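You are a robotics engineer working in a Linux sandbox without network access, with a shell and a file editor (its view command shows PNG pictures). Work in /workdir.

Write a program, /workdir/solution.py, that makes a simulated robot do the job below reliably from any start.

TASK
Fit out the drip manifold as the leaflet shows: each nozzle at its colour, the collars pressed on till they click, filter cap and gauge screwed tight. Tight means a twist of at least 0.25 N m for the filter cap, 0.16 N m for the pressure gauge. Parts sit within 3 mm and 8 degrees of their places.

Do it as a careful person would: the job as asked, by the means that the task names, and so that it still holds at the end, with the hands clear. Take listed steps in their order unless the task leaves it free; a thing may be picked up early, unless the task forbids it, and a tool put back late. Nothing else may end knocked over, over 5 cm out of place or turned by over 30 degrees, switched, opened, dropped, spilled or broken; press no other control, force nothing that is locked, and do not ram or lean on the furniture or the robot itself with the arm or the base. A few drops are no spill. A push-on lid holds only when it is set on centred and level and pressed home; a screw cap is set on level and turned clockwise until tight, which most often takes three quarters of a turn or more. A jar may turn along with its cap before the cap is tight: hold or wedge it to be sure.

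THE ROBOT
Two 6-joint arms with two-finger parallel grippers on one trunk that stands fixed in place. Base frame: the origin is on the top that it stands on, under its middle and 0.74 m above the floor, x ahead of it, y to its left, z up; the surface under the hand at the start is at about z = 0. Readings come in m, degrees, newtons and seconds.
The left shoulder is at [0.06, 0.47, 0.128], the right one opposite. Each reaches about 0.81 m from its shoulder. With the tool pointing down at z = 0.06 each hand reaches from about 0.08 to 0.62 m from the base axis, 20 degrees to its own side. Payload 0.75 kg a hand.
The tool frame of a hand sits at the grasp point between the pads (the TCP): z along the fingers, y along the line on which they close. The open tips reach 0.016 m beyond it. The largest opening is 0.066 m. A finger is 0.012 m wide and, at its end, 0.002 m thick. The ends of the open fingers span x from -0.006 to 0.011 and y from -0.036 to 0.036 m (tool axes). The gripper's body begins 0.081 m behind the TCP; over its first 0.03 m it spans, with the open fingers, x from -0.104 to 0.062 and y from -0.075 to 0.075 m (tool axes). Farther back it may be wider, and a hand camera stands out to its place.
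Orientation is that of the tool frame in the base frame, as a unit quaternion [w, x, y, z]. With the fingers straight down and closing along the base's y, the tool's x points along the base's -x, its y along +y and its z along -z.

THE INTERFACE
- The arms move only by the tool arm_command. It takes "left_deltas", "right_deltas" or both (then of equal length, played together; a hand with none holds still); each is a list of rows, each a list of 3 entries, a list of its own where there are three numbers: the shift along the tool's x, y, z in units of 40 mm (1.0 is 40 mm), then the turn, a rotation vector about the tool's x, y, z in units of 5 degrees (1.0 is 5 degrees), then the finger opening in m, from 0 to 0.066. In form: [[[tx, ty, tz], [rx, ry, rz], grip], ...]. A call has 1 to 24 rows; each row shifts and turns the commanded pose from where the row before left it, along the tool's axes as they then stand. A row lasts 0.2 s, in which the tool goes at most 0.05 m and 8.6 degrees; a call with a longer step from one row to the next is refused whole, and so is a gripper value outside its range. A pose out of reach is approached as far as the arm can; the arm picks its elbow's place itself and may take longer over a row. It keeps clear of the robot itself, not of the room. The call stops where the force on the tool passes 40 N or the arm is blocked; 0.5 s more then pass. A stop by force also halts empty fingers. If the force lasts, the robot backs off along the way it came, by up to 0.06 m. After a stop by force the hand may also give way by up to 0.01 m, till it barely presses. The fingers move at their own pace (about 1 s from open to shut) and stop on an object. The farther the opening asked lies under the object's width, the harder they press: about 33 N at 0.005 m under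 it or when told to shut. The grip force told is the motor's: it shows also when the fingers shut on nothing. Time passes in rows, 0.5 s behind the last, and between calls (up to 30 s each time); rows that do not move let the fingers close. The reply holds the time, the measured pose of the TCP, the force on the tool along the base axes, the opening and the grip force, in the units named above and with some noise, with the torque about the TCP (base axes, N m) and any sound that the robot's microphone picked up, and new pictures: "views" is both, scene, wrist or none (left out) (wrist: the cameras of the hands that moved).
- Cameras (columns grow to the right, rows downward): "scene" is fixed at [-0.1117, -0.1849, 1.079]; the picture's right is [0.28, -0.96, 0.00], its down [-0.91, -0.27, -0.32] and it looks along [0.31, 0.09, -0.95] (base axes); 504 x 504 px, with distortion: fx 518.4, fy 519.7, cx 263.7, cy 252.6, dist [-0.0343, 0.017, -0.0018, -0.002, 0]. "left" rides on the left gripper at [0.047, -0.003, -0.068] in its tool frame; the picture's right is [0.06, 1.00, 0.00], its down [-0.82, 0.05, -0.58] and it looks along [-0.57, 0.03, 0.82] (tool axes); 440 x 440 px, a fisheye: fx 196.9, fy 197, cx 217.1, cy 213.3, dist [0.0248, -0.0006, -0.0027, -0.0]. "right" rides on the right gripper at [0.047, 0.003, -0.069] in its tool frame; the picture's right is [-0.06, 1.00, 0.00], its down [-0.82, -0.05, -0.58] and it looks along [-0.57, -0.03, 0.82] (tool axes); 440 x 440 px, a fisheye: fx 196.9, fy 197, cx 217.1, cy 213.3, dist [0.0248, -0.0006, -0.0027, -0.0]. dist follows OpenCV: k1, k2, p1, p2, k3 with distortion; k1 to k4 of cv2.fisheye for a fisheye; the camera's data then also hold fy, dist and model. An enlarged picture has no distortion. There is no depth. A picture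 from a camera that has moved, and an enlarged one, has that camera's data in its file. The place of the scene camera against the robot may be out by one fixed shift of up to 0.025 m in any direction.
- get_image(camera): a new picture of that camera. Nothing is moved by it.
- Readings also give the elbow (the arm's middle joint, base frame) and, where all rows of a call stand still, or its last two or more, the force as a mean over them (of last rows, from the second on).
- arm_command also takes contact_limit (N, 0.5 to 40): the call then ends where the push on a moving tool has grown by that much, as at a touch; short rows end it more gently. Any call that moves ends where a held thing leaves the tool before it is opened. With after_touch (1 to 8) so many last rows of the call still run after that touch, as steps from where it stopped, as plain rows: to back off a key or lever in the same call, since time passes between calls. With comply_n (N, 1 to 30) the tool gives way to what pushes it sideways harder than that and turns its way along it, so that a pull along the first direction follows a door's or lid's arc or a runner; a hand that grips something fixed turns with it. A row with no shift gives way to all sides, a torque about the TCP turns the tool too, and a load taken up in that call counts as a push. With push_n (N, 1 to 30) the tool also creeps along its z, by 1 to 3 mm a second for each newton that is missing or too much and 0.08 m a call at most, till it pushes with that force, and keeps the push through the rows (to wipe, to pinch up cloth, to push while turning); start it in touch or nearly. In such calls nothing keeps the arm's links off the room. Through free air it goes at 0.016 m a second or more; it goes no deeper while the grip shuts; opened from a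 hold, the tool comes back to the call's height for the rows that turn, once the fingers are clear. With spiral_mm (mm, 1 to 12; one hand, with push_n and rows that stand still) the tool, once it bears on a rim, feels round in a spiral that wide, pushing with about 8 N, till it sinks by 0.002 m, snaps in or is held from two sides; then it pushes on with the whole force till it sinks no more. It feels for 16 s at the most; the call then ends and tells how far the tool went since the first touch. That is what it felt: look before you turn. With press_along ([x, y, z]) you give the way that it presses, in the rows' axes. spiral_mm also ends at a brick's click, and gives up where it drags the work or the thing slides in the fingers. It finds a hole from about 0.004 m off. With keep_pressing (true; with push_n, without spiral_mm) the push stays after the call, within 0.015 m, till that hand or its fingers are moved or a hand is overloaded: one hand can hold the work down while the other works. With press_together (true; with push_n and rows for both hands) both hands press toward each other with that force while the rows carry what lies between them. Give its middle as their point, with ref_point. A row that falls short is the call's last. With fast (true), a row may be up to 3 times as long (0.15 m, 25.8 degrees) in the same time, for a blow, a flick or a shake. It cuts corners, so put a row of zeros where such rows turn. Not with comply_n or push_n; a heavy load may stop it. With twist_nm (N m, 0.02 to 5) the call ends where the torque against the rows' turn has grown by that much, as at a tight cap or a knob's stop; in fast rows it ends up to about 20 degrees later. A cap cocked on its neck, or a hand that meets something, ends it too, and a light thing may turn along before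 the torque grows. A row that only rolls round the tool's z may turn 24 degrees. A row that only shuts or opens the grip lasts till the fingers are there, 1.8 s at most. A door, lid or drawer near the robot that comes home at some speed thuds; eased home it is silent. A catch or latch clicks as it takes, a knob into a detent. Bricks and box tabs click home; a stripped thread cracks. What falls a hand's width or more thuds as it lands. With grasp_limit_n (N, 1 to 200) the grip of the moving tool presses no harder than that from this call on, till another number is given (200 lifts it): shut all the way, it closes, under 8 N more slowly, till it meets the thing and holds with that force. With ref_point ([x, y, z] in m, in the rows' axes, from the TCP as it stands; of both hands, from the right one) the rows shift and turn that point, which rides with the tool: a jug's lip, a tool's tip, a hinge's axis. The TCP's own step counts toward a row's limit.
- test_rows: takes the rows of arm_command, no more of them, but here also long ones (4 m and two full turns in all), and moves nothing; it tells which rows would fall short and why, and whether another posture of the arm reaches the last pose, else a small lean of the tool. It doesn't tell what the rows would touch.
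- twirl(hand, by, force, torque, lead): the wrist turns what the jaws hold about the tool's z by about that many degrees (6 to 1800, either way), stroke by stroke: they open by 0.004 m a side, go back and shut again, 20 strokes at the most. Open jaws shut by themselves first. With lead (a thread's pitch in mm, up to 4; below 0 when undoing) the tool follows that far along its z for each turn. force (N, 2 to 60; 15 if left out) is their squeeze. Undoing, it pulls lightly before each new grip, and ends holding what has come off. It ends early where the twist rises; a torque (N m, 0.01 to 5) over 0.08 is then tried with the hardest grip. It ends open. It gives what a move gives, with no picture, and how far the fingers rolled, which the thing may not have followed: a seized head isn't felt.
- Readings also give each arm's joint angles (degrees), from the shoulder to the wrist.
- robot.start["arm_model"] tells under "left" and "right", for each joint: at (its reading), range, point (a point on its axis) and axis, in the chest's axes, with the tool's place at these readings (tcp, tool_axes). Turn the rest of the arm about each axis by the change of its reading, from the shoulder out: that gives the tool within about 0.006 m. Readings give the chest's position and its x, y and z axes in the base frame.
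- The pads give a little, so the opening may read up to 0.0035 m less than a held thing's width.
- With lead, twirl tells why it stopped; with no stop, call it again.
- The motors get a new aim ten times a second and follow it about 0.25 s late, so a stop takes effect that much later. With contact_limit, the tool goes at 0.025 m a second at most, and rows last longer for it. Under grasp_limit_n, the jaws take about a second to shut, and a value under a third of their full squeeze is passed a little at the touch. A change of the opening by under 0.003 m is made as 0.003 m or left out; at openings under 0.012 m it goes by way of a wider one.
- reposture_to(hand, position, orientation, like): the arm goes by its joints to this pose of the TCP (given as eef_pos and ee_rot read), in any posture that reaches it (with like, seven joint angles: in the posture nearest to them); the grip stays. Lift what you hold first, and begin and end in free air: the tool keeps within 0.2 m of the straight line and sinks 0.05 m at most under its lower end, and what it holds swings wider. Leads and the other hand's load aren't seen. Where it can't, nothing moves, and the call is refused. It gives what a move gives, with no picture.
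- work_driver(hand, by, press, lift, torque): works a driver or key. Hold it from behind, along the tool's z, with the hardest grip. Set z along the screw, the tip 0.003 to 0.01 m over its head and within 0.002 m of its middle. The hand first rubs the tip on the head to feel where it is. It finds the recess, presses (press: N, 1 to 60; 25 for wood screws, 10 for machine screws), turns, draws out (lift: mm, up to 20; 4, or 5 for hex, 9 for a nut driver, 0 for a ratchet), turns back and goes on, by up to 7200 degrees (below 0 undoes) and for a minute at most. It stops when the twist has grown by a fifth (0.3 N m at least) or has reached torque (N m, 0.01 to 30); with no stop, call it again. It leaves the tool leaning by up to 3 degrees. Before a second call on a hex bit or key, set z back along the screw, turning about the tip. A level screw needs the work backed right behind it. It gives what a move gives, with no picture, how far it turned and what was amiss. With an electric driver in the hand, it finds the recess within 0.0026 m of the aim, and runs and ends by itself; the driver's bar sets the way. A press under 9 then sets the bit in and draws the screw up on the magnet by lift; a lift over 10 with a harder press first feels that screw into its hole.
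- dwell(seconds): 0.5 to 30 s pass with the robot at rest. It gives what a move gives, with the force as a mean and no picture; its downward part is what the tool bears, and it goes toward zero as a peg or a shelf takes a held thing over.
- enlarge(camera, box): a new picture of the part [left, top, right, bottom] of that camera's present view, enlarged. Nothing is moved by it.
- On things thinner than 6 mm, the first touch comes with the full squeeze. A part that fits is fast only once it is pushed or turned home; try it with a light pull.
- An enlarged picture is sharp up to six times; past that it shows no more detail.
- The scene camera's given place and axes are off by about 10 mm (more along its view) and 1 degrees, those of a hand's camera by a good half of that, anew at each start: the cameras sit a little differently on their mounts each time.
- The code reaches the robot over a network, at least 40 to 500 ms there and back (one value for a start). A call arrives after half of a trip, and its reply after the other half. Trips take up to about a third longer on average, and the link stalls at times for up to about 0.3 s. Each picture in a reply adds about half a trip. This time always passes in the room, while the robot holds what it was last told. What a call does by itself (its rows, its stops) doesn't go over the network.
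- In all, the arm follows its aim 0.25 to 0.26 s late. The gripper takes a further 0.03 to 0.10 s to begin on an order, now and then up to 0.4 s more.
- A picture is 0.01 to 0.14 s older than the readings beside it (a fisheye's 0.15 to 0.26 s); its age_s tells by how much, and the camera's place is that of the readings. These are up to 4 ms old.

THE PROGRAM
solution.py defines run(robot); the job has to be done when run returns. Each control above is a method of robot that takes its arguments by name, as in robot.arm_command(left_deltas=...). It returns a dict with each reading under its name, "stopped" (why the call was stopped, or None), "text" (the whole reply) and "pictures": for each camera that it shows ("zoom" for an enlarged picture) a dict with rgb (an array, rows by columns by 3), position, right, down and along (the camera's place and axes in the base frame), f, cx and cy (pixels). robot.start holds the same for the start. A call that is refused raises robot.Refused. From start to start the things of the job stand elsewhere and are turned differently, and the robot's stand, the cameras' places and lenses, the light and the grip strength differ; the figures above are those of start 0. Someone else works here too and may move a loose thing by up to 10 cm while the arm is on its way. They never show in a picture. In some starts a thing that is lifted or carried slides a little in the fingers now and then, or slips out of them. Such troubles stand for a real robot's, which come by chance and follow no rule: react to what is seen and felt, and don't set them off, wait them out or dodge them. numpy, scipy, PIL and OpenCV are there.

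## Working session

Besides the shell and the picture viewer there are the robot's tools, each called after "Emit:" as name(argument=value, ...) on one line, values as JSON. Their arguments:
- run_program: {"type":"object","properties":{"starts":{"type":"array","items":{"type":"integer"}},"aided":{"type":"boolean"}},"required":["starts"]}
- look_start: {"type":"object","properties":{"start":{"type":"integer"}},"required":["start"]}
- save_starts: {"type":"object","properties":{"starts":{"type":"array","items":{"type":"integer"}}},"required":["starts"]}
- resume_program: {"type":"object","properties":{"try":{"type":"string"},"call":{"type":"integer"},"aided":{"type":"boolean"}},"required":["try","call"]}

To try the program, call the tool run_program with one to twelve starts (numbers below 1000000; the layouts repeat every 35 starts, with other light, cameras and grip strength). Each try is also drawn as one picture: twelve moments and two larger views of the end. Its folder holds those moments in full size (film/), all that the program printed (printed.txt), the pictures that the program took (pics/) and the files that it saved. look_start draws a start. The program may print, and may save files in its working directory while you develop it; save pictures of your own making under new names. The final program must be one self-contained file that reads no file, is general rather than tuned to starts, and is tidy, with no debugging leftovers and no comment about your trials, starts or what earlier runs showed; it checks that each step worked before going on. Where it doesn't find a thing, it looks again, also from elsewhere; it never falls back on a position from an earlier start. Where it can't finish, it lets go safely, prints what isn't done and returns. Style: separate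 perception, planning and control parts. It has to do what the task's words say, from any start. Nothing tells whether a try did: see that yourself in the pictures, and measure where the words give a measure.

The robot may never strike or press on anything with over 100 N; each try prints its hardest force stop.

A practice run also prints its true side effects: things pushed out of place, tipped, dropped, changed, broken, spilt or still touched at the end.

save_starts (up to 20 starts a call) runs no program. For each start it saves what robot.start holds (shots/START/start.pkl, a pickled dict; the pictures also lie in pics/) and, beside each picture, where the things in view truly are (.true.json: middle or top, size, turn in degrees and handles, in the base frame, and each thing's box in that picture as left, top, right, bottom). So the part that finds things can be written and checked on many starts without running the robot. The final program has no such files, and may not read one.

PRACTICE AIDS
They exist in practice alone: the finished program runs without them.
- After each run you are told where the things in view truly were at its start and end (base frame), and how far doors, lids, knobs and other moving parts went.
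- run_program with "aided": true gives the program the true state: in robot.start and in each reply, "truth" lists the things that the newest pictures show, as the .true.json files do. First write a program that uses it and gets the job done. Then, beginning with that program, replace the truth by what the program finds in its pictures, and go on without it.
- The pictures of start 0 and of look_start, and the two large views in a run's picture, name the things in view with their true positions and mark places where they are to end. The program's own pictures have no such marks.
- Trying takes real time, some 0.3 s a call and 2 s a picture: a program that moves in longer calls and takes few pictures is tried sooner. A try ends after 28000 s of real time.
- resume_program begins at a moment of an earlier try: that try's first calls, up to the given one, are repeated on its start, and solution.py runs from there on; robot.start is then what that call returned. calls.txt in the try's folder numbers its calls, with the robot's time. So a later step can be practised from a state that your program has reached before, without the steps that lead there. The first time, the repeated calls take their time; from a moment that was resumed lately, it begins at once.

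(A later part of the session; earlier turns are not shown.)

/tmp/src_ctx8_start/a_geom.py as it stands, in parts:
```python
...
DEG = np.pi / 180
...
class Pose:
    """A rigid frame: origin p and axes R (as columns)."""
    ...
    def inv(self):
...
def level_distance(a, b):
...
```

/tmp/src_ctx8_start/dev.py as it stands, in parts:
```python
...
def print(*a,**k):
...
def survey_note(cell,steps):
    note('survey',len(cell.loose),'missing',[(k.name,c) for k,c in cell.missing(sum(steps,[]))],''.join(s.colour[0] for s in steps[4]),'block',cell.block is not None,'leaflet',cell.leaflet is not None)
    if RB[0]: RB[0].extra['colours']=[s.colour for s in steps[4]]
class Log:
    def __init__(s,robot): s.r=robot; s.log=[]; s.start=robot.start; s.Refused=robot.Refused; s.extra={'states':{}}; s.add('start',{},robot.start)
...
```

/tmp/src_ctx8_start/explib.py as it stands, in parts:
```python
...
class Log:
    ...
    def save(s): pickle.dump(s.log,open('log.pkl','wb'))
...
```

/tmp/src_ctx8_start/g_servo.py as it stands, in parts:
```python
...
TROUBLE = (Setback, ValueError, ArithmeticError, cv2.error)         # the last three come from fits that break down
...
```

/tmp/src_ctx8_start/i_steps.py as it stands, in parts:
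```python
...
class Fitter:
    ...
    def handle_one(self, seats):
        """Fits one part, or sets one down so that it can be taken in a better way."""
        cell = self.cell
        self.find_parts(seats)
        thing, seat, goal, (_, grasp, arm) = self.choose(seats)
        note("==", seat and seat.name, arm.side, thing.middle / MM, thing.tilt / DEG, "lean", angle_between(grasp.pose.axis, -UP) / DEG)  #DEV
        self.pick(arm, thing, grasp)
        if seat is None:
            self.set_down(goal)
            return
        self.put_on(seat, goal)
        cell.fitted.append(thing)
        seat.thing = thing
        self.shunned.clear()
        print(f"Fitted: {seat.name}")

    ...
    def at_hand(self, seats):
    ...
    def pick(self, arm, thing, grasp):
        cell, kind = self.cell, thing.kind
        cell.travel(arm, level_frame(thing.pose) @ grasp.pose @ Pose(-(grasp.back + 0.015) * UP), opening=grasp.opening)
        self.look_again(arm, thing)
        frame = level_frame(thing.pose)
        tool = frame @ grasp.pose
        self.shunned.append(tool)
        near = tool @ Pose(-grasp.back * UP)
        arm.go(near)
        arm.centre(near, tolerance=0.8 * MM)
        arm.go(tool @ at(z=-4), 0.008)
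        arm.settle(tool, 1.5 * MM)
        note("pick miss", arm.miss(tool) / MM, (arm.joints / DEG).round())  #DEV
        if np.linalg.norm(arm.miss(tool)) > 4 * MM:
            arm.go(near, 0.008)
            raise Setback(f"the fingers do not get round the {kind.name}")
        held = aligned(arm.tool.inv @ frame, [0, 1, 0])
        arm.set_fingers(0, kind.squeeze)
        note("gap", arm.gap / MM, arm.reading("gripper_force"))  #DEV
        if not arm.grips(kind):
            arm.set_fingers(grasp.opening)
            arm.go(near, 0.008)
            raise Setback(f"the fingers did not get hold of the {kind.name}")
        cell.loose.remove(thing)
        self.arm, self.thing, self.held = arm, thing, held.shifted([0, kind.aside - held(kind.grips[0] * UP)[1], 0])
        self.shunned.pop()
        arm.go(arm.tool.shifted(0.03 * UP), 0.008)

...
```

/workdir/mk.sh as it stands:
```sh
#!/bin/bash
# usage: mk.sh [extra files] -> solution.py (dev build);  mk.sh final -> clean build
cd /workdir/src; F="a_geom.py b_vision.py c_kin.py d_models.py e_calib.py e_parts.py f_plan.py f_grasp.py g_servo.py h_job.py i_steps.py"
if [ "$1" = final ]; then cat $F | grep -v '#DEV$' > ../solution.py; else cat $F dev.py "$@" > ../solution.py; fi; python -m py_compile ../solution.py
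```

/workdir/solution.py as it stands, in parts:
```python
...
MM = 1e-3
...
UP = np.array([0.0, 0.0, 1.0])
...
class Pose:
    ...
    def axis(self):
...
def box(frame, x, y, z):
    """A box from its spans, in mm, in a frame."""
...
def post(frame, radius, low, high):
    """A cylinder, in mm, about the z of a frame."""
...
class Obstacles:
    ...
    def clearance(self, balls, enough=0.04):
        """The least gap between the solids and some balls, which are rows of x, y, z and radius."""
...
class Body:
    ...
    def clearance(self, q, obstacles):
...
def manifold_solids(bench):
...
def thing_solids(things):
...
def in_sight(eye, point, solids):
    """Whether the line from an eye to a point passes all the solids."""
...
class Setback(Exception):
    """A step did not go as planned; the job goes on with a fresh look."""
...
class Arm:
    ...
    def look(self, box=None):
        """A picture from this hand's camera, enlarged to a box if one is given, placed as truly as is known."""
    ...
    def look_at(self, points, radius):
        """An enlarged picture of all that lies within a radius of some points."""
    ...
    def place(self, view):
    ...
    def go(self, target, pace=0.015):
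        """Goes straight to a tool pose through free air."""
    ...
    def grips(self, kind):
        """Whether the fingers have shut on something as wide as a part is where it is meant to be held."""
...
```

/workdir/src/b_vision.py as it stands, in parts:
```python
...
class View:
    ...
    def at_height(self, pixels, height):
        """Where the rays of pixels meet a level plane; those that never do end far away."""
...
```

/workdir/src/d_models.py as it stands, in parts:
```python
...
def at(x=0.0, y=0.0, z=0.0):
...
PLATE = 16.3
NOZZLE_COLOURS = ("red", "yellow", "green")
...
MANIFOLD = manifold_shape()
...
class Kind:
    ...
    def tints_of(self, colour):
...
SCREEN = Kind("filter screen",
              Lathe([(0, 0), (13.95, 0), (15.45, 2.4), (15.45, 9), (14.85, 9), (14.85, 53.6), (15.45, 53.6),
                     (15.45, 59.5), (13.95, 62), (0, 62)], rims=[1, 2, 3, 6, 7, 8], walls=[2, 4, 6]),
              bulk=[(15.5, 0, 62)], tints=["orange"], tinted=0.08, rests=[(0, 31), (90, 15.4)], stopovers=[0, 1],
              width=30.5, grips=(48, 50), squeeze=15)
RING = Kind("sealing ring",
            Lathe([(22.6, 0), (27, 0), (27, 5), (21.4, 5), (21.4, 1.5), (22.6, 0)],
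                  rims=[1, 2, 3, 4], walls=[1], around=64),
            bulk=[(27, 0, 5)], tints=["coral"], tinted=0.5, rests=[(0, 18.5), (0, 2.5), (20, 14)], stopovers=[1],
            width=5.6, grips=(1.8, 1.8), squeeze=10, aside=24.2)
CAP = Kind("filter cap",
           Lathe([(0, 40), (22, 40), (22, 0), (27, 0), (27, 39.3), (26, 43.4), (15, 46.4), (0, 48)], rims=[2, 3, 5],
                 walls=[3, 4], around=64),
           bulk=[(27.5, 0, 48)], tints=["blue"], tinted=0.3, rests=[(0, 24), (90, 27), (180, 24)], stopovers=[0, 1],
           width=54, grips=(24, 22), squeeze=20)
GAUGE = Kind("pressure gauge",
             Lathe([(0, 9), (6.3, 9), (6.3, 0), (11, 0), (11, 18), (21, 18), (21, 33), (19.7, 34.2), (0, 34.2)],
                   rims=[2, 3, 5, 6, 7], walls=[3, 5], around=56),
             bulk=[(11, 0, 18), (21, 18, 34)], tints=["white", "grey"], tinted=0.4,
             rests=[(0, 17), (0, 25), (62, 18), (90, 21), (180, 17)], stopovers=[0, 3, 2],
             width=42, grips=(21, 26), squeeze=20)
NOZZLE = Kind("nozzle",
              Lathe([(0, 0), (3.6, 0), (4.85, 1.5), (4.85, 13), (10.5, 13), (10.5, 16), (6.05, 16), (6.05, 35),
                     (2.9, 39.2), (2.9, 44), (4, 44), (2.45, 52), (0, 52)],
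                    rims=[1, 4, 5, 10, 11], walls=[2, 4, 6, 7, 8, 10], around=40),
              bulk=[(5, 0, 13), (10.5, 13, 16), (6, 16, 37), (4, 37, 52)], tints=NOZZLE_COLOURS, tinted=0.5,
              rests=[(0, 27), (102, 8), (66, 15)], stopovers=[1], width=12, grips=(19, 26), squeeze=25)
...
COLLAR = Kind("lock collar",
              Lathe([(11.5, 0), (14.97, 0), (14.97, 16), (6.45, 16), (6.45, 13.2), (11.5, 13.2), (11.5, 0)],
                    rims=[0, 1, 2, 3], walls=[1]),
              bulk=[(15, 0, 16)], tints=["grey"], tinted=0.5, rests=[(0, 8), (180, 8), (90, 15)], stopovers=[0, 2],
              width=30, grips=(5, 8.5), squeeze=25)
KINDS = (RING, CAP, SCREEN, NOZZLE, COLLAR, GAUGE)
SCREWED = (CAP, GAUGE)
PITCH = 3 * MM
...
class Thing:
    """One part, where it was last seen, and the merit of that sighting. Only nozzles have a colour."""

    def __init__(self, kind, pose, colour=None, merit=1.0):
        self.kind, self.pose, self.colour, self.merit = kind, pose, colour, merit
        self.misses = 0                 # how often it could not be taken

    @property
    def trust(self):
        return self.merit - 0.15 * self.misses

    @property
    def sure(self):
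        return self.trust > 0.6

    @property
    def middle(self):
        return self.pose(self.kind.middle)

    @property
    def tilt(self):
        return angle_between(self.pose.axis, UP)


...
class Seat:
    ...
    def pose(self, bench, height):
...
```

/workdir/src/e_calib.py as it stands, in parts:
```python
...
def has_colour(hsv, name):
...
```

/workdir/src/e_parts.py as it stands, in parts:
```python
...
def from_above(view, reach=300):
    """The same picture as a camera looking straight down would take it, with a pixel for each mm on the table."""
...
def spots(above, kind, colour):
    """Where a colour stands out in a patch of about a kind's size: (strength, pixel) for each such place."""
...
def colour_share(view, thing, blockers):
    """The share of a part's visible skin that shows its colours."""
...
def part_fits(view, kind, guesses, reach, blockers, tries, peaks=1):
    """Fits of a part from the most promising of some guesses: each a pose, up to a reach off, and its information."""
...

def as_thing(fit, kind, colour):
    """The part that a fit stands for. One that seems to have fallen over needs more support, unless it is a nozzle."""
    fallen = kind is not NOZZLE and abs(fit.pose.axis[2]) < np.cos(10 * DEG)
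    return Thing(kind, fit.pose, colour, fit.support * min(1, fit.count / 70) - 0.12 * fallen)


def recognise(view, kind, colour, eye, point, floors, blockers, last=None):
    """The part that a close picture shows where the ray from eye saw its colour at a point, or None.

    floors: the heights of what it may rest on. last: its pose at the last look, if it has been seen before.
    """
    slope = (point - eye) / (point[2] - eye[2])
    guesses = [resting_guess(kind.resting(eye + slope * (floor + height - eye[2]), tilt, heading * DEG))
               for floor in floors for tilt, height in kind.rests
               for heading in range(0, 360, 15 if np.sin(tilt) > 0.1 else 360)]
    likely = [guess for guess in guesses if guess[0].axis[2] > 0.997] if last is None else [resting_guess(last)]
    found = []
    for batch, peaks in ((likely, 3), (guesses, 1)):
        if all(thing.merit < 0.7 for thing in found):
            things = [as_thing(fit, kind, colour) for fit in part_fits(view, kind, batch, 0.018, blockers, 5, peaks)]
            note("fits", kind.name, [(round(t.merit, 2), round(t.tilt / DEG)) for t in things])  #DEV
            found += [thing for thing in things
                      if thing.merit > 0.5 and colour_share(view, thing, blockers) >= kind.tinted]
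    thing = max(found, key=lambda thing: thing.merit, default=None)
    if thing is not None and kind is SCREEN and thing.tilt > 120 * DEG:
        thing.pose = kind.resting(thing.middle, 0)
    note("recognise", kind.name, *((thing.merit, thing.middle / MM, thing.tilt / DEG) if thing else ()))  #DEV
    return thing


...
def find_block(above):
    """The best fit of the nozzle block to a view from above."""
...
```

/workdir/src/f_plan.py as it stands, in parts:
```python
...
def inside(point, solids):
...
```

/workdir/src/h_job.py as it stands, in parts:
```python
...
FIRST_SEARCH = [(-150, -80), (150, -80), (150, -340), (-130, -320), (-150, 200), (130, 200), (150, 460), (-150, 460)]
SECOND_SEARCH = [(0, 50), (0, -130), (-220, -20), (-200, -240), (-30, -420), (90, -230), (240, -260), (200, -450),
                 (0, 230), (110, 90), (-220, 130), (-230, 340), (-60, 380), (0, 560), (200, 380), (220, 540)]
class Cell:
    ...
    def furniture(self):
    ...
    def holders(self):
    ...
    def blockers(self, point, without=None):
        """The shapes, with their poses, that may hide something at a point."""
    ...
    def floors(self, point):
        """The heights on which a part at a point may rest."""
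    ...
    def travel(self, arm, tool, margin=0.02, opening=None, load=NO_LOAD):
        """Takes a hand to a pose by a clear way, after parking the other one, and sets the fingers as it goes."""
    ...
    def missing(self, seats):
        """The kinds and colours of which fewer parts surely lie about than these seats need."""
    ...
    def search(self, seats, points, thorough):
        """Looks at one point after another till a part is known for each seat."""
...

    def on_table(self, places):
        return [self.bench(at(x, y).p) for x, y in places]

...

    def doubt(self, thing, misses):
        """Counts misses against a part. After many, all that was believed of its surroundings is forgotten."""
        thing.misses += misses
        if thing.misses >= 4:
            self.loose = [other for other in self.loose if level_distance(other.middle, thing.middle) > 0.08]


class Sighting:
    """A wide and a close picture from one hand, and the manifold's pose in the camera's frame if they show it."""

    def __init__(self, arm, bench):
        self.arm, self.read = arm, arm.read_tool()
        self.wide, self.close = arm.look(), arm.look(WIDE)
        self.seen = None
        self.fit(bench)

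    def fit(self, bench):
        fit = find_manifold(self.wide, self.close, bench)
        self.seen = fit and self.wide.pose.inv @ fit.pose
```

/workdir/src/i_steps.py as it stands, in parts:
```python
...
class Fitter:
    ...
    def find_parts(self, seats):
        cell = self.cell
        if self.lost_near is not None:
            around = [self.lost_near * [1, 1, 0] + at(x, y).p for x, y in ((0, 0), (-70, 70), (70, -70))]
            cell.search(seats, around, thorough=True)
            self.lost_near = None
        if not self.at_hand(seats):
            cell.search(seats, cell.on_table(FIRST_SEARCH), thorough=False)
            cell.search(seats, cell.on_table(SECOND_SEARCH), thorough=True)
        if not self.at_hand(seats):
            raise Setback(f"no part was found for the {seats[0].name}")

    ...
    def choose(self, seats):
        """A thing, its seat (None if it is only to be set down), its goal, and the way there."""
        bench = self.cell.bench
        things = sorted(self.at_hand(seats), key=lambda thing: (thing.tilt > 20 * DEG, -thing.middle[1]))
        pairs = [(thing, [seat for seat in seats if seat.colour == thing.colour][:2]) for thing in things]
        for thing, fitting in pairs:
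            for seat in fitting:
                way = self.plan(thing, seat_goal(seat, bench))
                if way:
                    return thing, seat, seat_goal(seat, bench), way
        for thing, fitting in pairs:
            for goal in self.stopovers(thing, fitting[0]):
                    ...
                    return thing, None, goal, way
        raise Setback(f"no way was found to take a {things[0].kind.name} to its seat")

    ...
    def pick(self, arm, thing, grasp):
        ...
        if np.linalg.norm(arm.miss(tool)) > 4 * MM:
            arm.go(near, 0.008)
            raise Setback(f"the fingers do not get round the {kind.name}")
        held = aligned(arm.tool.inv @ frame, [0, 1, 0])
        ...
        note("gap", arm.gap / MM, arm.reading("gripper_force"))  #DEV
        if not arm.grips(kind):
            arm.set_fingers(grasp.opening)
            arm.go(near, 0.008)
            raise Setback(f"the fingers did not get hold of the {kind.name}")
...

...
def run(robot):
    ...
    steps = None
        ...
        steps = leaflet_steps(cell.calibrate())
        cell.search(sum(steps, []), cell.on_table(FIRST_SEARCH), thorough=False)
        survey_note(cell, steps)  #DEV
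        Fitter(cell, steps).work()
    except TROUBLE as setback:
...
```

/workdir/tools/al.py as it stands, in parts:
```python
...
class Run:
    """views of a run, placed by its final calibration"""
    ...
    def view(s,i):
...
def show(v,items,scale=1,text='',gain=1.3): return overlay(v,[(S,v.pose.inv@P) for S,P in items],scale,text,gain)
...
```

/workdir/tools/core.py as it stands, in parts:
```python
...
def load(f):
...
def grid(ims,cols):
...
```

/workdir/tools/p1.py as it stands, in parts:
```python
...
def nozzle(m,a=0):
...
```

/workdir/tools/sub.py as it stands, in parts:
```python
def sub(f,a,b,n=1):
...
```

```bash
cd /workdir && ./mk.sh && cd tools && cat > s5.py <<'EOF'
# s5.py out runs... : recognise() of each kind in every enlargement of the survey datasets
exec(open('al.py').read())
note=lambda *a:None
KN={k.name:k for k in KINDS}; rows=[]
for run in sys.argv[2:]:
    R=Run(run); X=R.extra; c=R.cell; c.block=X.get('block') and Pose(*X['block']); t0=time.time()
    if 'close' in X: X['true']=X['close']; X['tries']=[]; X['things']=[t for _,t in X['close']]
    own={x[0]:KINDS[x[1]] for x in X['tries']}; own.update({call:KN.get(t['name'],NOZZLE) for call,t in X['true']})
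    for i,p in enumerate(R.pics):
        if p['call'] not in own or not p['zoom']: continue
        v=R.view(i); mid=np.array(v.rgb.shape[1::-1])/2; n=len(v.rgb); core=v.hsv[n//3:2*n//3,n//3:2*n//3]
        todo=[(k,None) for k in(COLLAR,GAUGE,SCREEN)]+[(k,None) for k in(RING,CAP) if has_colour(core,k.tints[0]).mean()>.01 or k is own[p['call']]]+[(NOZZLE,col) for col in NOZZLE_COLOURS if has_colour(core,col).mean()>.01]
        for kind,col in todo:
            point=v.at_height(mid,kind.rests[0][1]); eye=v.pose.p
            if np.linalg.norm(point-eye)>.55: continue
            bl=[(MANIFOLD,c.bench)]*bool(abs(c.bench.inv(point)[0])<.13); t1=time.time()
            try: th=recognise(v,kind,col,eye,point,c.floors(point),bl)
            except TROUBLE as e: print('trouble',e); continue
            off=c.bench.p[:2]-np.array([.26 if c.bench.p[0]<.285 else .31,-.14 if c.bench.p[1]<-.115 else -.09])
            mine=[t for t in X['things'] if KN.get(t['name'],NOZZLE) is kind and (col is None or col in t['name'])]
            aim=min(mine,key=lambda u:level_distance(v.at_height(mid,u['centre'][2])[:2]-off,u['centre'][:2]),default=None)
            r=dict(run=run,i=i,call=p['call'],kind=KINDS.index(kind),col=col,aimed=aim and level_distance(v.at_height(mid,aim['centre'][2])[:2]-off,aim['centre'][:2]),atilt=aim and aim['tilt'],time=time.time()-t1,pose=None)
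            if th:
                t=min(mine,key=lambda t:level_distance(th.middle[:2]-off,t['centre'][:2]),default=None); u=min(X['things'],key=lambda t:level_distance(th.middle[:2]-off,t['centre'][:2]))
                r.update(pose=(th.pose.p,th.pose.R),merit=th.merit,share=colour_share(v,th,bl),d=level_distance(th.middle[:2]-off,t['centre'][:2]) if t else 9,dt=abs(th.tilt/DEG-t['tilt']) if t else 0,tilt=th.tilt/DEG,
                         on=u['name'] if level_distance(th.middle[:2]-off,u['centre'][:2])<.03 else '-')
            rows.append(r)
    print(run,len(rows),round(time.time()-t0),flush=True)
    pickle.dump(rows,open(sys.argv[1],'wb'))
EOF
cat > s6.py <<'EOF'
import pickle,sys,numpy as np
rows=sum((pickle.load(open(f,'rb')) for f in sys.argv[1:]),[])
f=lambda r:f"{r['run'][2:3]+r['run'][9:]}:{r['call']}"+(f" m{r['merit']:.2f} c{r['share']:.2f} t{r['tilt']:.0f}" if r['pose'] else '')
print('time',np.mean([r['time'] for r in rows]))
for k,name in enumerate('RING CAP SCREEN NOZZLE COLLAR GAUGE'.split()):
    A=[r for r in rows if r['kind']==k]; good=lambda r:r['pose'] and r['d']<.012 and r['dt']<12
    T=[r for r in A if good(r)]; F=[r for r in A if r['pose'] and not good(r)]; M=[r for r in A if r['aimed'] is not None and r['aimed']<.015 and not r['pose']]
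    print('==',name,len(A),'tries',len(T),'true',len(F),'false',len(M),'missed')
    for lab,S in(('level',[r for r in T if r['tilt']<10]),('tilted',[r for r in T if r['tilt']>=10])):
        if S: print('  ',lab,len(S),np.percentile([r['merit'] for r in S],[0,5,10,25,50,100]).round(2))
    print('  false:',' | '.join(f(r)+f" d{min(r['d'],1)*1e3:.0f} dt{r['dt']:.0f} on {r['on'][-6:]}" for r in sorted(F,key=lambda r:-r['merit'])[:12]))
    print('  missed:',' | '.join(f(r)+f" t{r['atilt']:.0f}" for r in M)[:700])
EOF
(OMP_NUM_THREADS=1 python s5.py /tmp/g1.pkl 042_start24 042_start26 021_start1 021_start7 > /tmp/g1.log 2>&1 &); OMP_NUM_THREADS=1 timeout 570 python s5.py /tmp/g2.pkl 042_start28 042_start29 021_start14 021_start16 > /tmp/g2.log 2>&1; cat /tmp/g1.log /tmp/g2.log
```

```text
042_start24 381 351
042_start28 269 225
042_start29 431 112
021_start14 495 40
021_start16 554 38
```

```bash
cd /workdir/tools && sleep 100; cat /tmp/g1.log; uptime; python s6.py /tmp/g1.pkl /tmp/g2.pkl
```

```text
042_start24 381 351
 01:25:33 up 23:19,  0 users,  load average: 1.15, 1.45, 1.30
time 0.8141394395879246
== RING 82 tries 14 true 0 false 1 missed
   level 14 [0.67 0.68 0.68 0.7  0.72 0.93]
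  false: 
  missed: 228:159 t0
== CAP 16 tries 13 true 0 false 0 missed
   level 13 [0.79 0.82 0.84 0.87 0.91 0.97]
  false: 
  missed: 
== SCREEN 240 tries 11 true 0 false 2 missed
   level 11 [0.72 0.73 0.74 0.78 0.79 0.87]
  false: 
  missed: 224:168 t0 | 229:74 t0
== NOZZLE 117 tries 46 true 1 false 0 missed
   level 44 [0.65 0.69 0.76 0.82 0.89 0.98]
   tilted 2 [0.82 0.82 0.83 0.83 0.85 0.87]
  false: 224:73 m0.51 c0.65 t62 d280 dt62 on -
  missed: 
== COLLAR 240 tries 47 true 2 false 0 missed
   level 47 [0.69 0.76 0.77 0.8  0.85 0.94]
  false: 229:60 m0.58 c0.56 t90 d6 dt90 on collar | 229:57 m0.56 c0.56 t90 d7 dt90 on collar
  missed: 
== GAUGE 240 tries 16 true 6 false 4 missed
   level 11 [0.56 0.58 0.59 0.65 0.68 0.74]
   tilted 5 [0.66 0.66 0.66 0.67 0.69 0.76]
  false: 228:117 m0.76 c0.69 t0 d209 dt0 on g ring | 116:68 m0.54 c0.69 t0 d81 dt0 on g ring | 224:107 m0.53 c0.66 t0 d139 dt62 on g ring | 224:104 m0.53 c0.66 t0 d139 dt62 on g ring | 228:164 m0.52 c0.66 t0 d203 dt0 on g ring | 114:69 m0.52 c0.72 t0 d205 dt0 on g ring
  missed: 224:97 t62 | 224:105 t62 | 224:108 t62 | 224:191 t62
```

```bash
cd /workdir/tools && cat > s7.py <<'EOF'
# s7.py kind run:call ... : show all fits
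exec(open('al.py').read())
kind=globals()[sys.argv[1]]; ims=[]; RR={}
for a in sys.argv[2:]:
    run,call,*col=a.split(':'); col=(col or [None])[0]; R=RR.get(run) or RR.setdefault(run,Run(run)); c=R.cell; c.block=R.extra.get('block') and Pose(*R.extra['block'])
    i=next(i for i,p in enumerate(R.pics) if p['call']==int(call)); v=R.view(i); mid=np.array(v.rgb.shape[1::-1])/2; point=v.at_height(mid,kind.rests[0][1]); eye=v.pose.p
    bl=[(MANIFOLD,c.bench)]*bool(abs(c.bench.inv(point)[0])<.13); seen=[]; real=as_thing
    def as_thing(*a): t=real(*a); seen.append(t); return t
    print(a); recognise(v,kind,col,eye,point,c.floors(point),bl); as_thing=real; t=max(seen,key=lambda t:t.merit)
    ims.append(cv2.resize(show(v,[(kind.shape,t.pose)],1,f'{call} {t.merit:.2f} c{colour_share(v,t,bl):.2f}'),(330,330)))
save('../v/a.png',grid(ims,4))
EOF
python s7.py GAUGE 042_start24:97 042_start24:105 042_start24:108 042_start24:191 042_start28:117; cat /tmp/g1.log
```

```text
042_start24:97
fits pressure gauge [(np.float64(0.0), 0), (np.float64(0.0), 0), (np.float64(0.0), 0), (np.float64(0.0), 0)]
fits pressure gauge [(np.float64(0.13), 65), (np.float64(0.11), 65), (np.float64(0.08), 64), (np.float64(0.14), 63), (np.float64(0.12), 63), (np.float64(0.15), 61), (np.float64(0.03), 64), (np.float64(0.1), 64), (np.float64(0.11), 87), (np.float64(0.16), 83)]
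recognise pressure gauge
042_start24:105
fits pressure gauge [(np.float64(0.21), 0), (np.float64(0.19), 0), (np.float64(0.15), 0), (np.float64(0.14), 0), (np.float64(0.21), 0), (np.float64(0.2), 0), (np.float64(0.12), 0), (np.float64(0.11), 0), (np.float64(0.07), 0), (np.float64(0.11), 0)]
fits pressure gauge [(np.float64(0.65), 62), (np.float64(0.6), 62), (np.float64(0.12), 59), (np.float64(0.12), 59), (np.float64(0.08), 62), (np.float64(0.09), 62), (np.float64(0.06), 60), (np.float64(0.1), 59), (np.float64(0.18), 62), (np.float64(0.15), 63)]
recognise pressure gauge
042_start24:108
fits pressure gauge [(np.float64(0.16), 0), (np.float64(0.17), 0), (np.float64(0.13), 0), (np.float64(0.13), 0), (np.float64(0.11), 0), (np.float64(0.12), 0), (np.float64(0.17), 0), (np.float64(0.18), 0), (np.float64(0.13), 0), (np.float64(0.14), 0)]
fits pressure gauge [(np.float64(0.61), 62), (np.float64(0.6), 62), (np.float64(0.02), 67), (np.float64(-0.0), 66), (np.float64(0.11), 59), (np.float64(0.11), 59), (np.float64(0.21), 61), (np.float64(0.22), 61), (np.float64(0.11), 62), (np.float64(0.08), 62)]
recognise pressure gauge
042_start24:191
fits pressure gauge [(np.float64(0.0), 0), (np.float64(0.0), 0), (np.float64(0.0), 0), (np.float64(0.0), 0)]
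fits pressure gauge [(np.float64(0.0), 0), (np.float64(0.0), 0), (np.float64(0.0), 0), (np.float64(0.0), 0), (np.float64(-0.12), 62), (np.float64(-0.12), 62), (np.float64(-0.12), 62), (np.float64(-0.12), 62), (np.float64(-0.12), 62), (np.float64(-0.12), 62)]
recognise pressure gauge
042_start28:117
fits pressure gauge [(np.float64(0.48), 0), (np.float64(0.34), 1), (np.float64(0.35), 0), (np.float64(0.76), 0), (np.float64(0.19), 0), (np.float64(0.19), 0), (np.float64(0.22), 0), (np.float64(0.21), 0), (np.float64(0.18), 0), (np.float64(0.22), 0)]
recognise pressure gauge 0.76 [448.51 358.94  27.65] 0.44
042_start24 381 351
```

View /workdir/v/a.png

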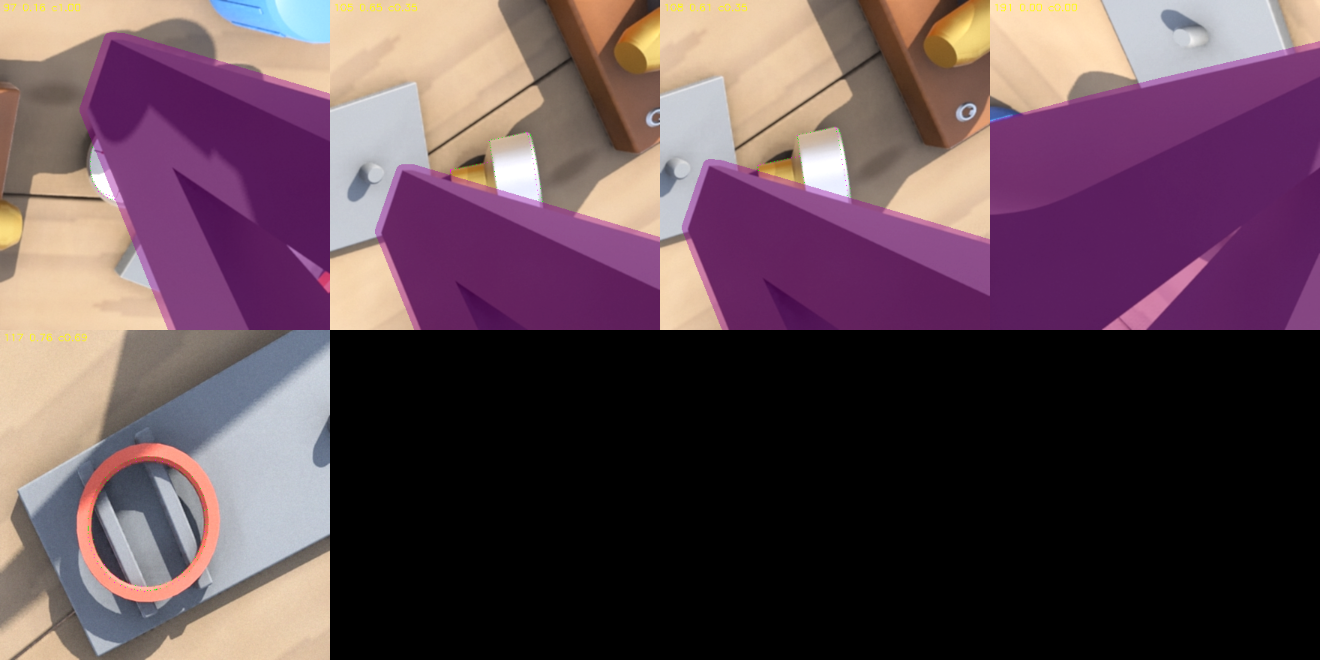

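```bash
ps aux | grep s5.py | head; cat /tmp/g1.log; free -m
```

```text
agent    10566  0.0  0.0   4320  2692 ?        S    01:26   0:00 grep s5.py
042_start24 381 351
               total        used        free      shared  buff/cache   available
Mem:            3984         440        3378          13         401        3544
Swap:              0           0           0
```

```bash
cd /workdir/tools && cat > /tmp/ed3.py <<'EOF'
exec(open('/workdir/tools/sub.py').read())
sub('d_models.py','''tints=["white", "grey"], tinted=0.4,''','''tints=["white", "grey"], tinted=0.3,''')
sub('d_models.py','''KINDS = (RING, CAP, SCREEN, NOZZLE, COLLAR, GAUGE)
''','''KINDS = (RING, CAP, SCREEN, NOZZLE, COLLAR, GAUGE)          # the hardest to mistake first
''')
sub('d_models.py','''    @property
    def trust(self):
        return self.merit - 0.15 * self.misses

    @property
    def sure(self):
        return self.trust > 0.6
''','''    @property
    def sure(self):
        return self.merit > 0.6 and self.misses < 2

    @property
    def credit(self):
        """Of two things that were seen in one place, the one with more credit is believed."""
        return self.sure, -KINDS.index(self.kind), self.merit
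''')
s=open('/workdir/src/h_job.py').read()
a=s.index('    def on_table('); b=s.index('    def doubt(')
s=s[:a]+'''    def survey(self, seats):
        """Searches the whole table, and once more from closer by if something is still missing."""
        for places, thorough in ((FIRST_SEARCH, False), (SECOND_SEARCH, True)):
            self.search(seats, [self.bench(at(x, y).p) for x, y in places], thorough)

    def scan(self, arm, seats, centre, thorough):
        """Takes a wide picture, and a close one of each patch of colour in it that no known thing accounts for."""
        above = from_above(arm.look())
        eye = above.pose.p
        if not self.fitted:
            self.note_block(find_block(above))
        for kind, colour in self.missing(seats):
            found = [spot for name in kind.tints_of(colour)[:1 + thorough] for spot in spots(above, kind, name)]
            for strength, pixel in sorted(found, key=lambda spot: -spot[0])[:40]:
                point = above.at_height(pixel, kind.rests[0][1])
                foot = above.at_height(pixel, min(point[2], PLATE * MM))
                if (level_distance(point, centre) < 0.23 and (thorough or strength > 1.3)
                        and (kind, colour) in self.missing(seats)
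                        and in_sight(eye, foot, self.accounted_for(kind, thorough))):
                    close = arm.look_at(point, kind.size + 0.025)
                    self.add(recognise(close, kind, colour, eye, point, self.floors(point), self.blockers(point)))

    def accounted_for(self, kind, thorough):
        """The solids on which a kind of part is not looked for."""
        known = [thing for thing in self.loose if thing.sure and KINDS.index(thing.kind) <= KINDS.index(kind)]
        look_alikes = [box(self.bench, (-53, -28), (-141, 141), (0, 17))] if kind is NOZZLE else self.holders()
        return self.furniture() + thing_solids(known + self.fitted) + ([] if thorough else look_alikes)

    def note_block(self, fit):
        fixed = Obstacles(self.furniture() + manifold_solids(self.bench))
        if fit.support > self.block_support and fixed.clearance(np.r_[fit.pose.p + 0.01 * UP, 0][None]) > 0.02:
            self.block, self.block_support = fit.pose, fit.support

    def add(self, thing):
        """Takes a newly seen part on the list, unless something with more credit is known to be in its place."""
        fixed = thing_solids(self.fitted) + manifold_solids(self.bench) + self.furniture()
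        if thing is None or inside(thing.middle, fixed):
            return
        rivals = [other for other in self.loose
                  if inside(thing.middle, thing_solids([other])) or inside(other.middle, thing_solids([thing]))]
        thing.misses = max((other.misses for other in rivals if other.kind is thing.kind), default=0)
        if all(thing.credit > other.credit for other in rivals):
            self.loose = [other for other in self.loose if other not in rivals] + [thing]
            if thing.kind is RING and not self.ring_board:
                self.ring_board = [post(Pose(thing.middle * [1, 1, 0]), 90, 0, 30)]

'''+s[b:]
open('/workdir/src/h_job.py','w').write(s)
sub('i_steps.py','''        if not self.at_hand(seats):
            cell.search(seats, cell.on_table(FIRST_SEARCH), thorough=False)
            cell.search(seats, cell.on_table(SECOND_SEARCH), thorough=True)
''','''        if not any(thing.sure for thing in self.at_hand(seats)):
            cell.survey([seat for step in self.steps for seat in step if seat.thing is None])
            survey_note(cell, self.steps)  #DEV
''')
sub('i_steps.py','''        things = sorted(self.at_hand(seats), key=lambda thing: (thing.tilt > 20 * DEG, -thing.middle[1]))
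''','''        things = sorted(self.at_hand(seats),
                        key=lambda thing: (not thing.sure, thing.misses, thing.tilt > 20 * DEG, -thing.middle[1]))
''')
sub('i_steps.py','''        raise Setback(f"no way was found to take a''','''        for thing in things:
            self.cell.doubt(thing, 2)
        raise Setback(f"no way was found to take a''')
sub('i_steps.py','''            arm.go(near, 0.008)
            raise Setback(f"the fingers do not get round the {kind.name}")''','''            cell.doubt(thing)
            arm.go(near, 0.008)
            raise Setback(f"the fingers do not get round the {kind.name}")''')
sub('i_steps.py','''        if not arm.grips(kind):
''','''        if not arm.grips(kind):
            cell.doubt(thing)
''')
sub('h_job.py','def doubt(self, thing, misses):','def doubt(self, thing, misses=1):')
sub('i_steps.py','''        cell.search(sum(steps, []), cell.on_table(FIRST_SEARCH), thorough=False)
        survey_note(cell, steps)  #DEV
''','''        if RB[0]: RB[0].extra['colours'] = [s.colour for s in steps[4]]  #DEV
''')
sub('e_parts.py','''def as_thing(fit, kind, colour):
    """The part that a fit stands for. One that seems to have fallen over needs more support, unless it is a nozzle."""
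    fallen = kind is not NOZZLE and abs(fit.pose.axis[2]) < np.cos(10 * DEG)
    return Thing(kind, fit.pose, colour, fit.support * min(1, fit.count / 70) - 0.12 * fallen)
''','''def as_thing(fit, kind, colour, last):
    """The part that a fit stands for. That one has fallen over takes more support, unless it is a nozzle or known."""
    fallen = [pose is not None and abs(pose.axis[2]) < np.cos(10 * DEG) for pose in (fit.pose, last)]
    surprise = fallen[0] and not fallen[1] and kind is not NOZZLE
    return Thing(kind, fit.pose, colour, fit.support * min(1, fit.count / 70) - 0.12 * surprise)
''')
sub('e_parts.py','''            things = [as_thing(fit, kind, colour) for fit in part_fits(view, kind, batch, 0.018, blockers, 5, peaks)]
            note("fits", kind.name, [(round(t.merit, 2), round(t.tilt / DEG)) for t in things])  #DEV
''','''            fits = part_fits(view, kind, batch, 0.018, blockers, 5, peaks)
            things = [as_thing(fit, kind, colour, last) for fit in fits]
            note("fits", kind.name, " ".join(f"{t.merit:.2f}/{t.tilt / DEG:.0f}" for t in sorted(things, key=lambda t: -t.merit)[:3]))  #DEV
''')
sub('e_parts.py','if thing.merit > 0.5 and','if thing.merit > 0.51 and')
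sub('dev.py',"""    if RB[0]: RB[0].extra['colours']=[s.colour for s in steps[4]]
""","""    note('known',' | '.join(f'{t.kind.name[-6:]} {(t.middle[:2]/MM).round()} t{t.tilt/DEG:.0f} m{t.merit:.2f} x{t.misses}' for t in cell.loose))
""")
EOF
python /tmp/ed3.py; cd ..; ./mk.sh final; awk 'length>120' solution.py; ./mk.sh; grep -n "on_table" src/*.py; cat /tmp/g1.log
```

```text
src/x_s.py:17:        for point in c.on_table(places):
042_start24 381 351
```

```bash
cd /workdir/tools && cat > /tmp/ed4.py <<'EOF'
exec(open('/workdir/tools/sub.py').read())
sub('i_steps.py','''            cell.doubt(thing)
''','',2)
sub('i_steps.py','''            self.cell.doubt(thing, 2)
''','''            thing.misses += 2
''')
sub('i_steps.py','''        cell, kind = self.cell, thing.kind
        cell.travel(arm, level_frame''','''        cell, kind = self.cell, thing.kind
        thing.misses += 1               # till it is in the fingers
        cell.travel(arm, level_frame''')
sub('i_steps.py','''        cell.loose.remove(thing)
        self.arm, self.thing, self.held =''','''        cell.loose.remove(thing)
        thing.merit, thing.misses = 1.0, 0
        self.arm, self.thing, self.held =''')
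sub('i_steps.py','''        cell = self.cell
        if self.lost_near is not None:
''','''        cell = self.cell
        cell.forget_hopeless()
        if self.lost_near is not None:
''')
s=open('/workdir/src/h_job.py').read()
a=s.index('    def doubt('); b=s.index('\n\nclass Sighting')
s=s[:a]+'''    def forget_hopeless(self):
        """Drops the parts that have often been missed and all near them, so that those places are looked at afresh."""
        places = [thing.middle for thing in self.loose if thing.misses >= 4]
        self.loose = [thing for thing in self.loose
                      if all(level_distance(thing.middle, place) > 0.08 for place in places)]
'''+s[b:]
open('/workdir/src/h_job.py','w').write(s)
EOF
python /tmp/ed4.py; cd ..; ./mk.sh final; awk 'length>120' solution.py; ./mk.sh; sed -n '/# Finding the parts/,/^class Sighting/p' src/h_job.py; cat /tmp/g1.log; grep -h "held \|on seat\|bench \|block \|leaflet 0\|calibrated" runs/042_start2*/trace.txt | head -30
```

```text
    # Finding the parts

    def missing(self, seats):
        """The kinds and colours of which fewer parts surely lie about than these seats need."""
        needed = Counter((seat.kind, seat.colour) for seat in seats)
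        known = Counter((thing.kind, thing.colour) for thing in self.loose if thing.sure)
        return sorted(needed - known, key=lambda item: KINDS.index(item[0]))

    def search(self, seats, points, thorough):
        """Looks at one point after another till a part is known for each seat."""
        for point in points:
            if self.missing(seats):
                arm = self.face(point, 0.25 if thorough else 0.31)
                if arm is not None:
                    self.scan(arm, seats, point, thorough)

    def survey(self, seats):
        """Searches the whole table, and once more from closer by if something is still missing."""
        for places, thorough in ((FIRST_SEARCH, False), (SECOND_SEARCH, True)):
            self.search(seats, [self.bench(at(x, y).p) for x, y in places], thorough)

    def scan(self, arm, seats, centre, thorough):
        """Takes a wide picture, and a close one of each patch of colour in it that no known thing accounts for."""
        above = from_above(arm.look())
        eye = above.pose.p
        if not self.fitted:
            self.note_block(find_block(above))
        for kind, colour in self.missing(seats):
            found = [spot for name in kind.tints_of(colour)[:1 + thorough] for spot in spots(above, kind, name)]
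            for strength, pixel in sorted(found, key=lambda spot: -spot[0])[:40]:
                point = above.at_height(pixel, kind.rests[0][1])
                foot = above.at_height(pixel, min(point[2], PLATE * MM))
                if (level_distance(point, centre) < 0.23 and (thorough or strength > 1.3)
                        and (kind, colour) in self.missing(seats)
                        and in_sight(eye, foot, self.accounted_for(kind, thorough))):
                    close = arm.look_at(point, kind.size + 0.025)
                    self.add(recognise(close, kind, colour, eye, point, self.floors(point), self.blockers(point)))

    def accounted_for(self, kind, thorough):
        """The solids on which a kind of part is not looked for."""
        known = [thing for thing in self.loose if thing.sure and KINDS.index(thing.kind) <= KINDS.index(kind)]
        look_alikes = [box(self.bench, (-53, -28), (-141, 141), (0, 17))] if kind is NOZZLE else self.holders()
        return self.furniture() + thing_solids(known + self.fitted) + ([] if thorough else look_alikes)

    def note_block(self, fit):
        fixed = Obstacles(self.furniture() + manifold_solids(self.bench))
        if fit.support > self.block_support and fixed.clearance(np.r_[fit.pose.p + 0.01 * UP, 0][None]) > 0.02:
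            self.block, self.block_support = fit.pose, fit.support

    def add(self, thing):
        """Takes a newly seen part on the list, unless something with more credit is known to be in its place."""
        fixed = thing_solids(self.fitted) + manifold_solids(self.bench) + self.furniture()
        if thing is None or inside(thing.middle, fixed):
            return
        rivals = [other for other in self.loose
                  if inside(thing.middle, thing_solids([other])) or inside(other.middle, thing_solids([thing]))]
        thing.misses = max((other.misses for other in rivals if other.kind is thing.kind), default=0)
        if all(thing.credit > other.credit for other in rivals):
            self.loose = [other for other in self.loose if other not in rivals] + [thing]
            if thing.kind is RING and not self.ring_board:
                self.ring_board = [post(Pose(thing.middle * [1, 1, 0]), 90, 0, 30)]

    def forget_hopeless(self):
        """Drops the parts that have often been missed and all near them, so that those places are looked at afresh."""
        places = [thing.middle for thing in self.loose if thing.misses >= 4]
        self.loose = [thing for thing in self.loose
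                      if all(level_distance(thing.middle, place) > 0.08 for place in places)]


class Sighting:
042_start24 381 351
[59] calibrated [309.25 -91.05   0.  ] 18 1.27 [0.83, 0.89]
[59] leaflet 0.84 1523 [175.9  119.52   0.59]
[61] block 0.36 75 [ 318.74 -357.47    0.17]
[70] block 0.57 186 [ 318.12 -357.3     0.6 ]
[87] block 0.43 141 [ 320.04 -355.02    0.64]
[90] block 0.38 134 [ 319.87 -355.29    0.29]
[93] block 0.04 200 [381.45 141.75  -0.01]
[99] block 0.23 200 [547.08  19.46   0.18]
[103] block 0.29 193 [524.58 183.75  -0.07]
[110] block 0.07 200 [302.3  170.37  -0.38]
[115] survey 15 missing [('filter screen', None)] grrygy block True leaflet True
[117] block 0.15 200 [ 510.29 -105.37   -0.09]
[130] block 0.19 194 [ 315.7  -311.74   -0.01]
[143] block 0.41 118 [ 320.41 -353.72    0.45]
[149] block 0.05 200 [ 511.7  -243.64   -0.04]
[159] block 0.13 200 [326.72 -53.3    0.17]
[172] block 0.21 197 [-38.89  -8.96   0.21]
[181] block 0.01 200 [369.58 472.85  -0.96]
[187] block 0.00 200 [633.74 284.45  -0.3 ]
[59] calibrated [311.01 -85.62   0.  ] 18 1.24 [0.83, 0.81]
[59] leaflet 0.81 1559 [171.73  96.19   0.95]
[61] block 0.33 125 [ 324.08 -347.72   -0.12]
[68] block 0.36 155 [ 324.54 -352.28    0.14]
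[82] block 0.36 154 [ 324.79 -348.93    0.33]
[94] block 0.31 146 [ 323.91 -350.6     0.27]
[102] block 0.00 200 [177.62 127.68  -0.09]
[111] block 0.21 200 [540.88  -2.11  -0.  ]
[117] block 0.00 200 [627.11 273.51   0.52]
[123] block 0.00 200 [358.19 467.79   0.71]
[126] survey 15 missing [('filter screen', None)] grrygy block True leaflet True
```

```bash
cd /workdir/tools; for i in $(seq 50); do pgrep -f s5.py >/dev/null || break; sleep 10; done; cat /tmp/g1.log; python s6.py /tmp/g1.pkl
```

```text
042_start24 381 351
042_start26 780 315
021_start1 842 35
021_start7 902 36
time 0.8133726920891231
== RING 81 tries 11 true 0 false 0 missed
   level 11 [0.67 0.67 0.68 0.69 0.7  0.93]
  false: 
  missed: 
== CAP 14 tries 9 true 0 false 0 missed
   level 9 [0.79 0.81 0.84 0.86 0.88 0.96]
  false: 
  missed: 
== SCREEN 232 tries 8 true 0 false 1 missed
   level 8 [0.72 0.72 0.73 0.76 0.79 0.83]
  false: 
  missed: 224:168 t0
== NOZZLE 111 tries 42 true 1 false 1 missed
   level 39 [0.53 0.69 0.77 0.81 0.85 0.96]
   tilted 3 [0.89 0.89 0.89 0.9  0.91 0.94]
  false: 224:73 m0.51 c0.65 t62 d280 dt62 on -
  missed: 226:155 t0
== COLLAR 232 tries 37 true 0 false 2 missed
   level 37 [0.69 0.77 0.77 0.81 0.85 0.99]
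  false: 
  missed: 226:76 t0 | 226:89 t0
== GAUGE 232 tries 9 true 4 false 5 missed
   level 4 [0.7  0.71 0.72 0.74 0.77 0.87]
   tilted 5 [0.66 0.66 0.66 0.67 0.69 0.76]
  false: 11:69 m0.92 c0.88 t0 d135 dt62 on g ring | 224:107 m0.53 c0.66 t0 d139 dt62 on g ring | 224:104 m0.53 c0.66 t0 d139 dt62 on g ring | 17:69 m0.53 c0.63 t1 d90 dt1 on g ring
  missed: 224:97 t62 | 224:105 t62 | 224:108 t62 | 224:191 t62 | 11:70 t62
```

```bash
cd /workdir/tools; python s7.py COLLAR 042_start26:76 042_start26:89 | grep -v "^fits"; cp ../v/a.png ../v/a1.png; python s7.py SCREEN 042_start24:168 042_start29:74 | grep -v "^fits"; cp ../v/a.png ../v/a2.png; python s7.py GAUGE 021_start1:70; cp ../v/a.png ../v/a3.png;  python s7.py RING 042_start28:159; python - <<'EOF'
import cv2,numpy as np
a=[cv2.imread(f'/workdir/v/{n}.png') for n in('a1','a2','a3','a')]
cv2.imwrite('/workdir/v/b.png',np.vstack([np.hstack([a[0][:,:660],a[2][:,:330]]),np.hstack([a[1][:,:660],a[3][:,:330]])]))
EOF
```

```text
042_start26:76
recognise lock collar
042_start26:89
recognise lock collar
042_start24:168
recognise filter screen
042_start29:74
recognise filter screen
021_start1:70
fits pressure gauge 0.17/0 0.15/0 0.14/0
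fits pressure gauge 0.75/61 0.74/62 0.17/92
recognise pressure gauge 0.75 [428.91 203.5   17.19] 61.49
042_start28:159
fits sealing ring 0.00/0 0.00/0 0.00/0
fits sealing ring 0.00/0 0.00/0 0.00/0
recognise sealing ring
```

View /workdir/v/b.png

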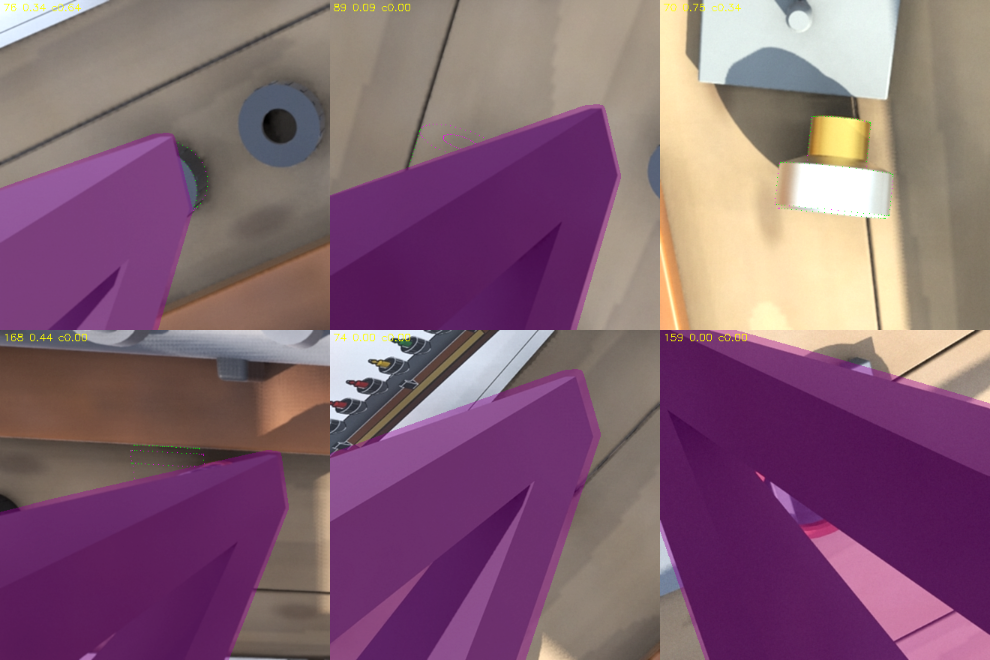

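```bash
cd /workdir && sed -i 's/tints=\["white", "grey"\], tinted=0.3,/tints=["white", "grey"], tinted=0.25,/' src/d_models.py && ./mk.sh && cp -r src /tmp/src_043
```

```text
(no output)
```

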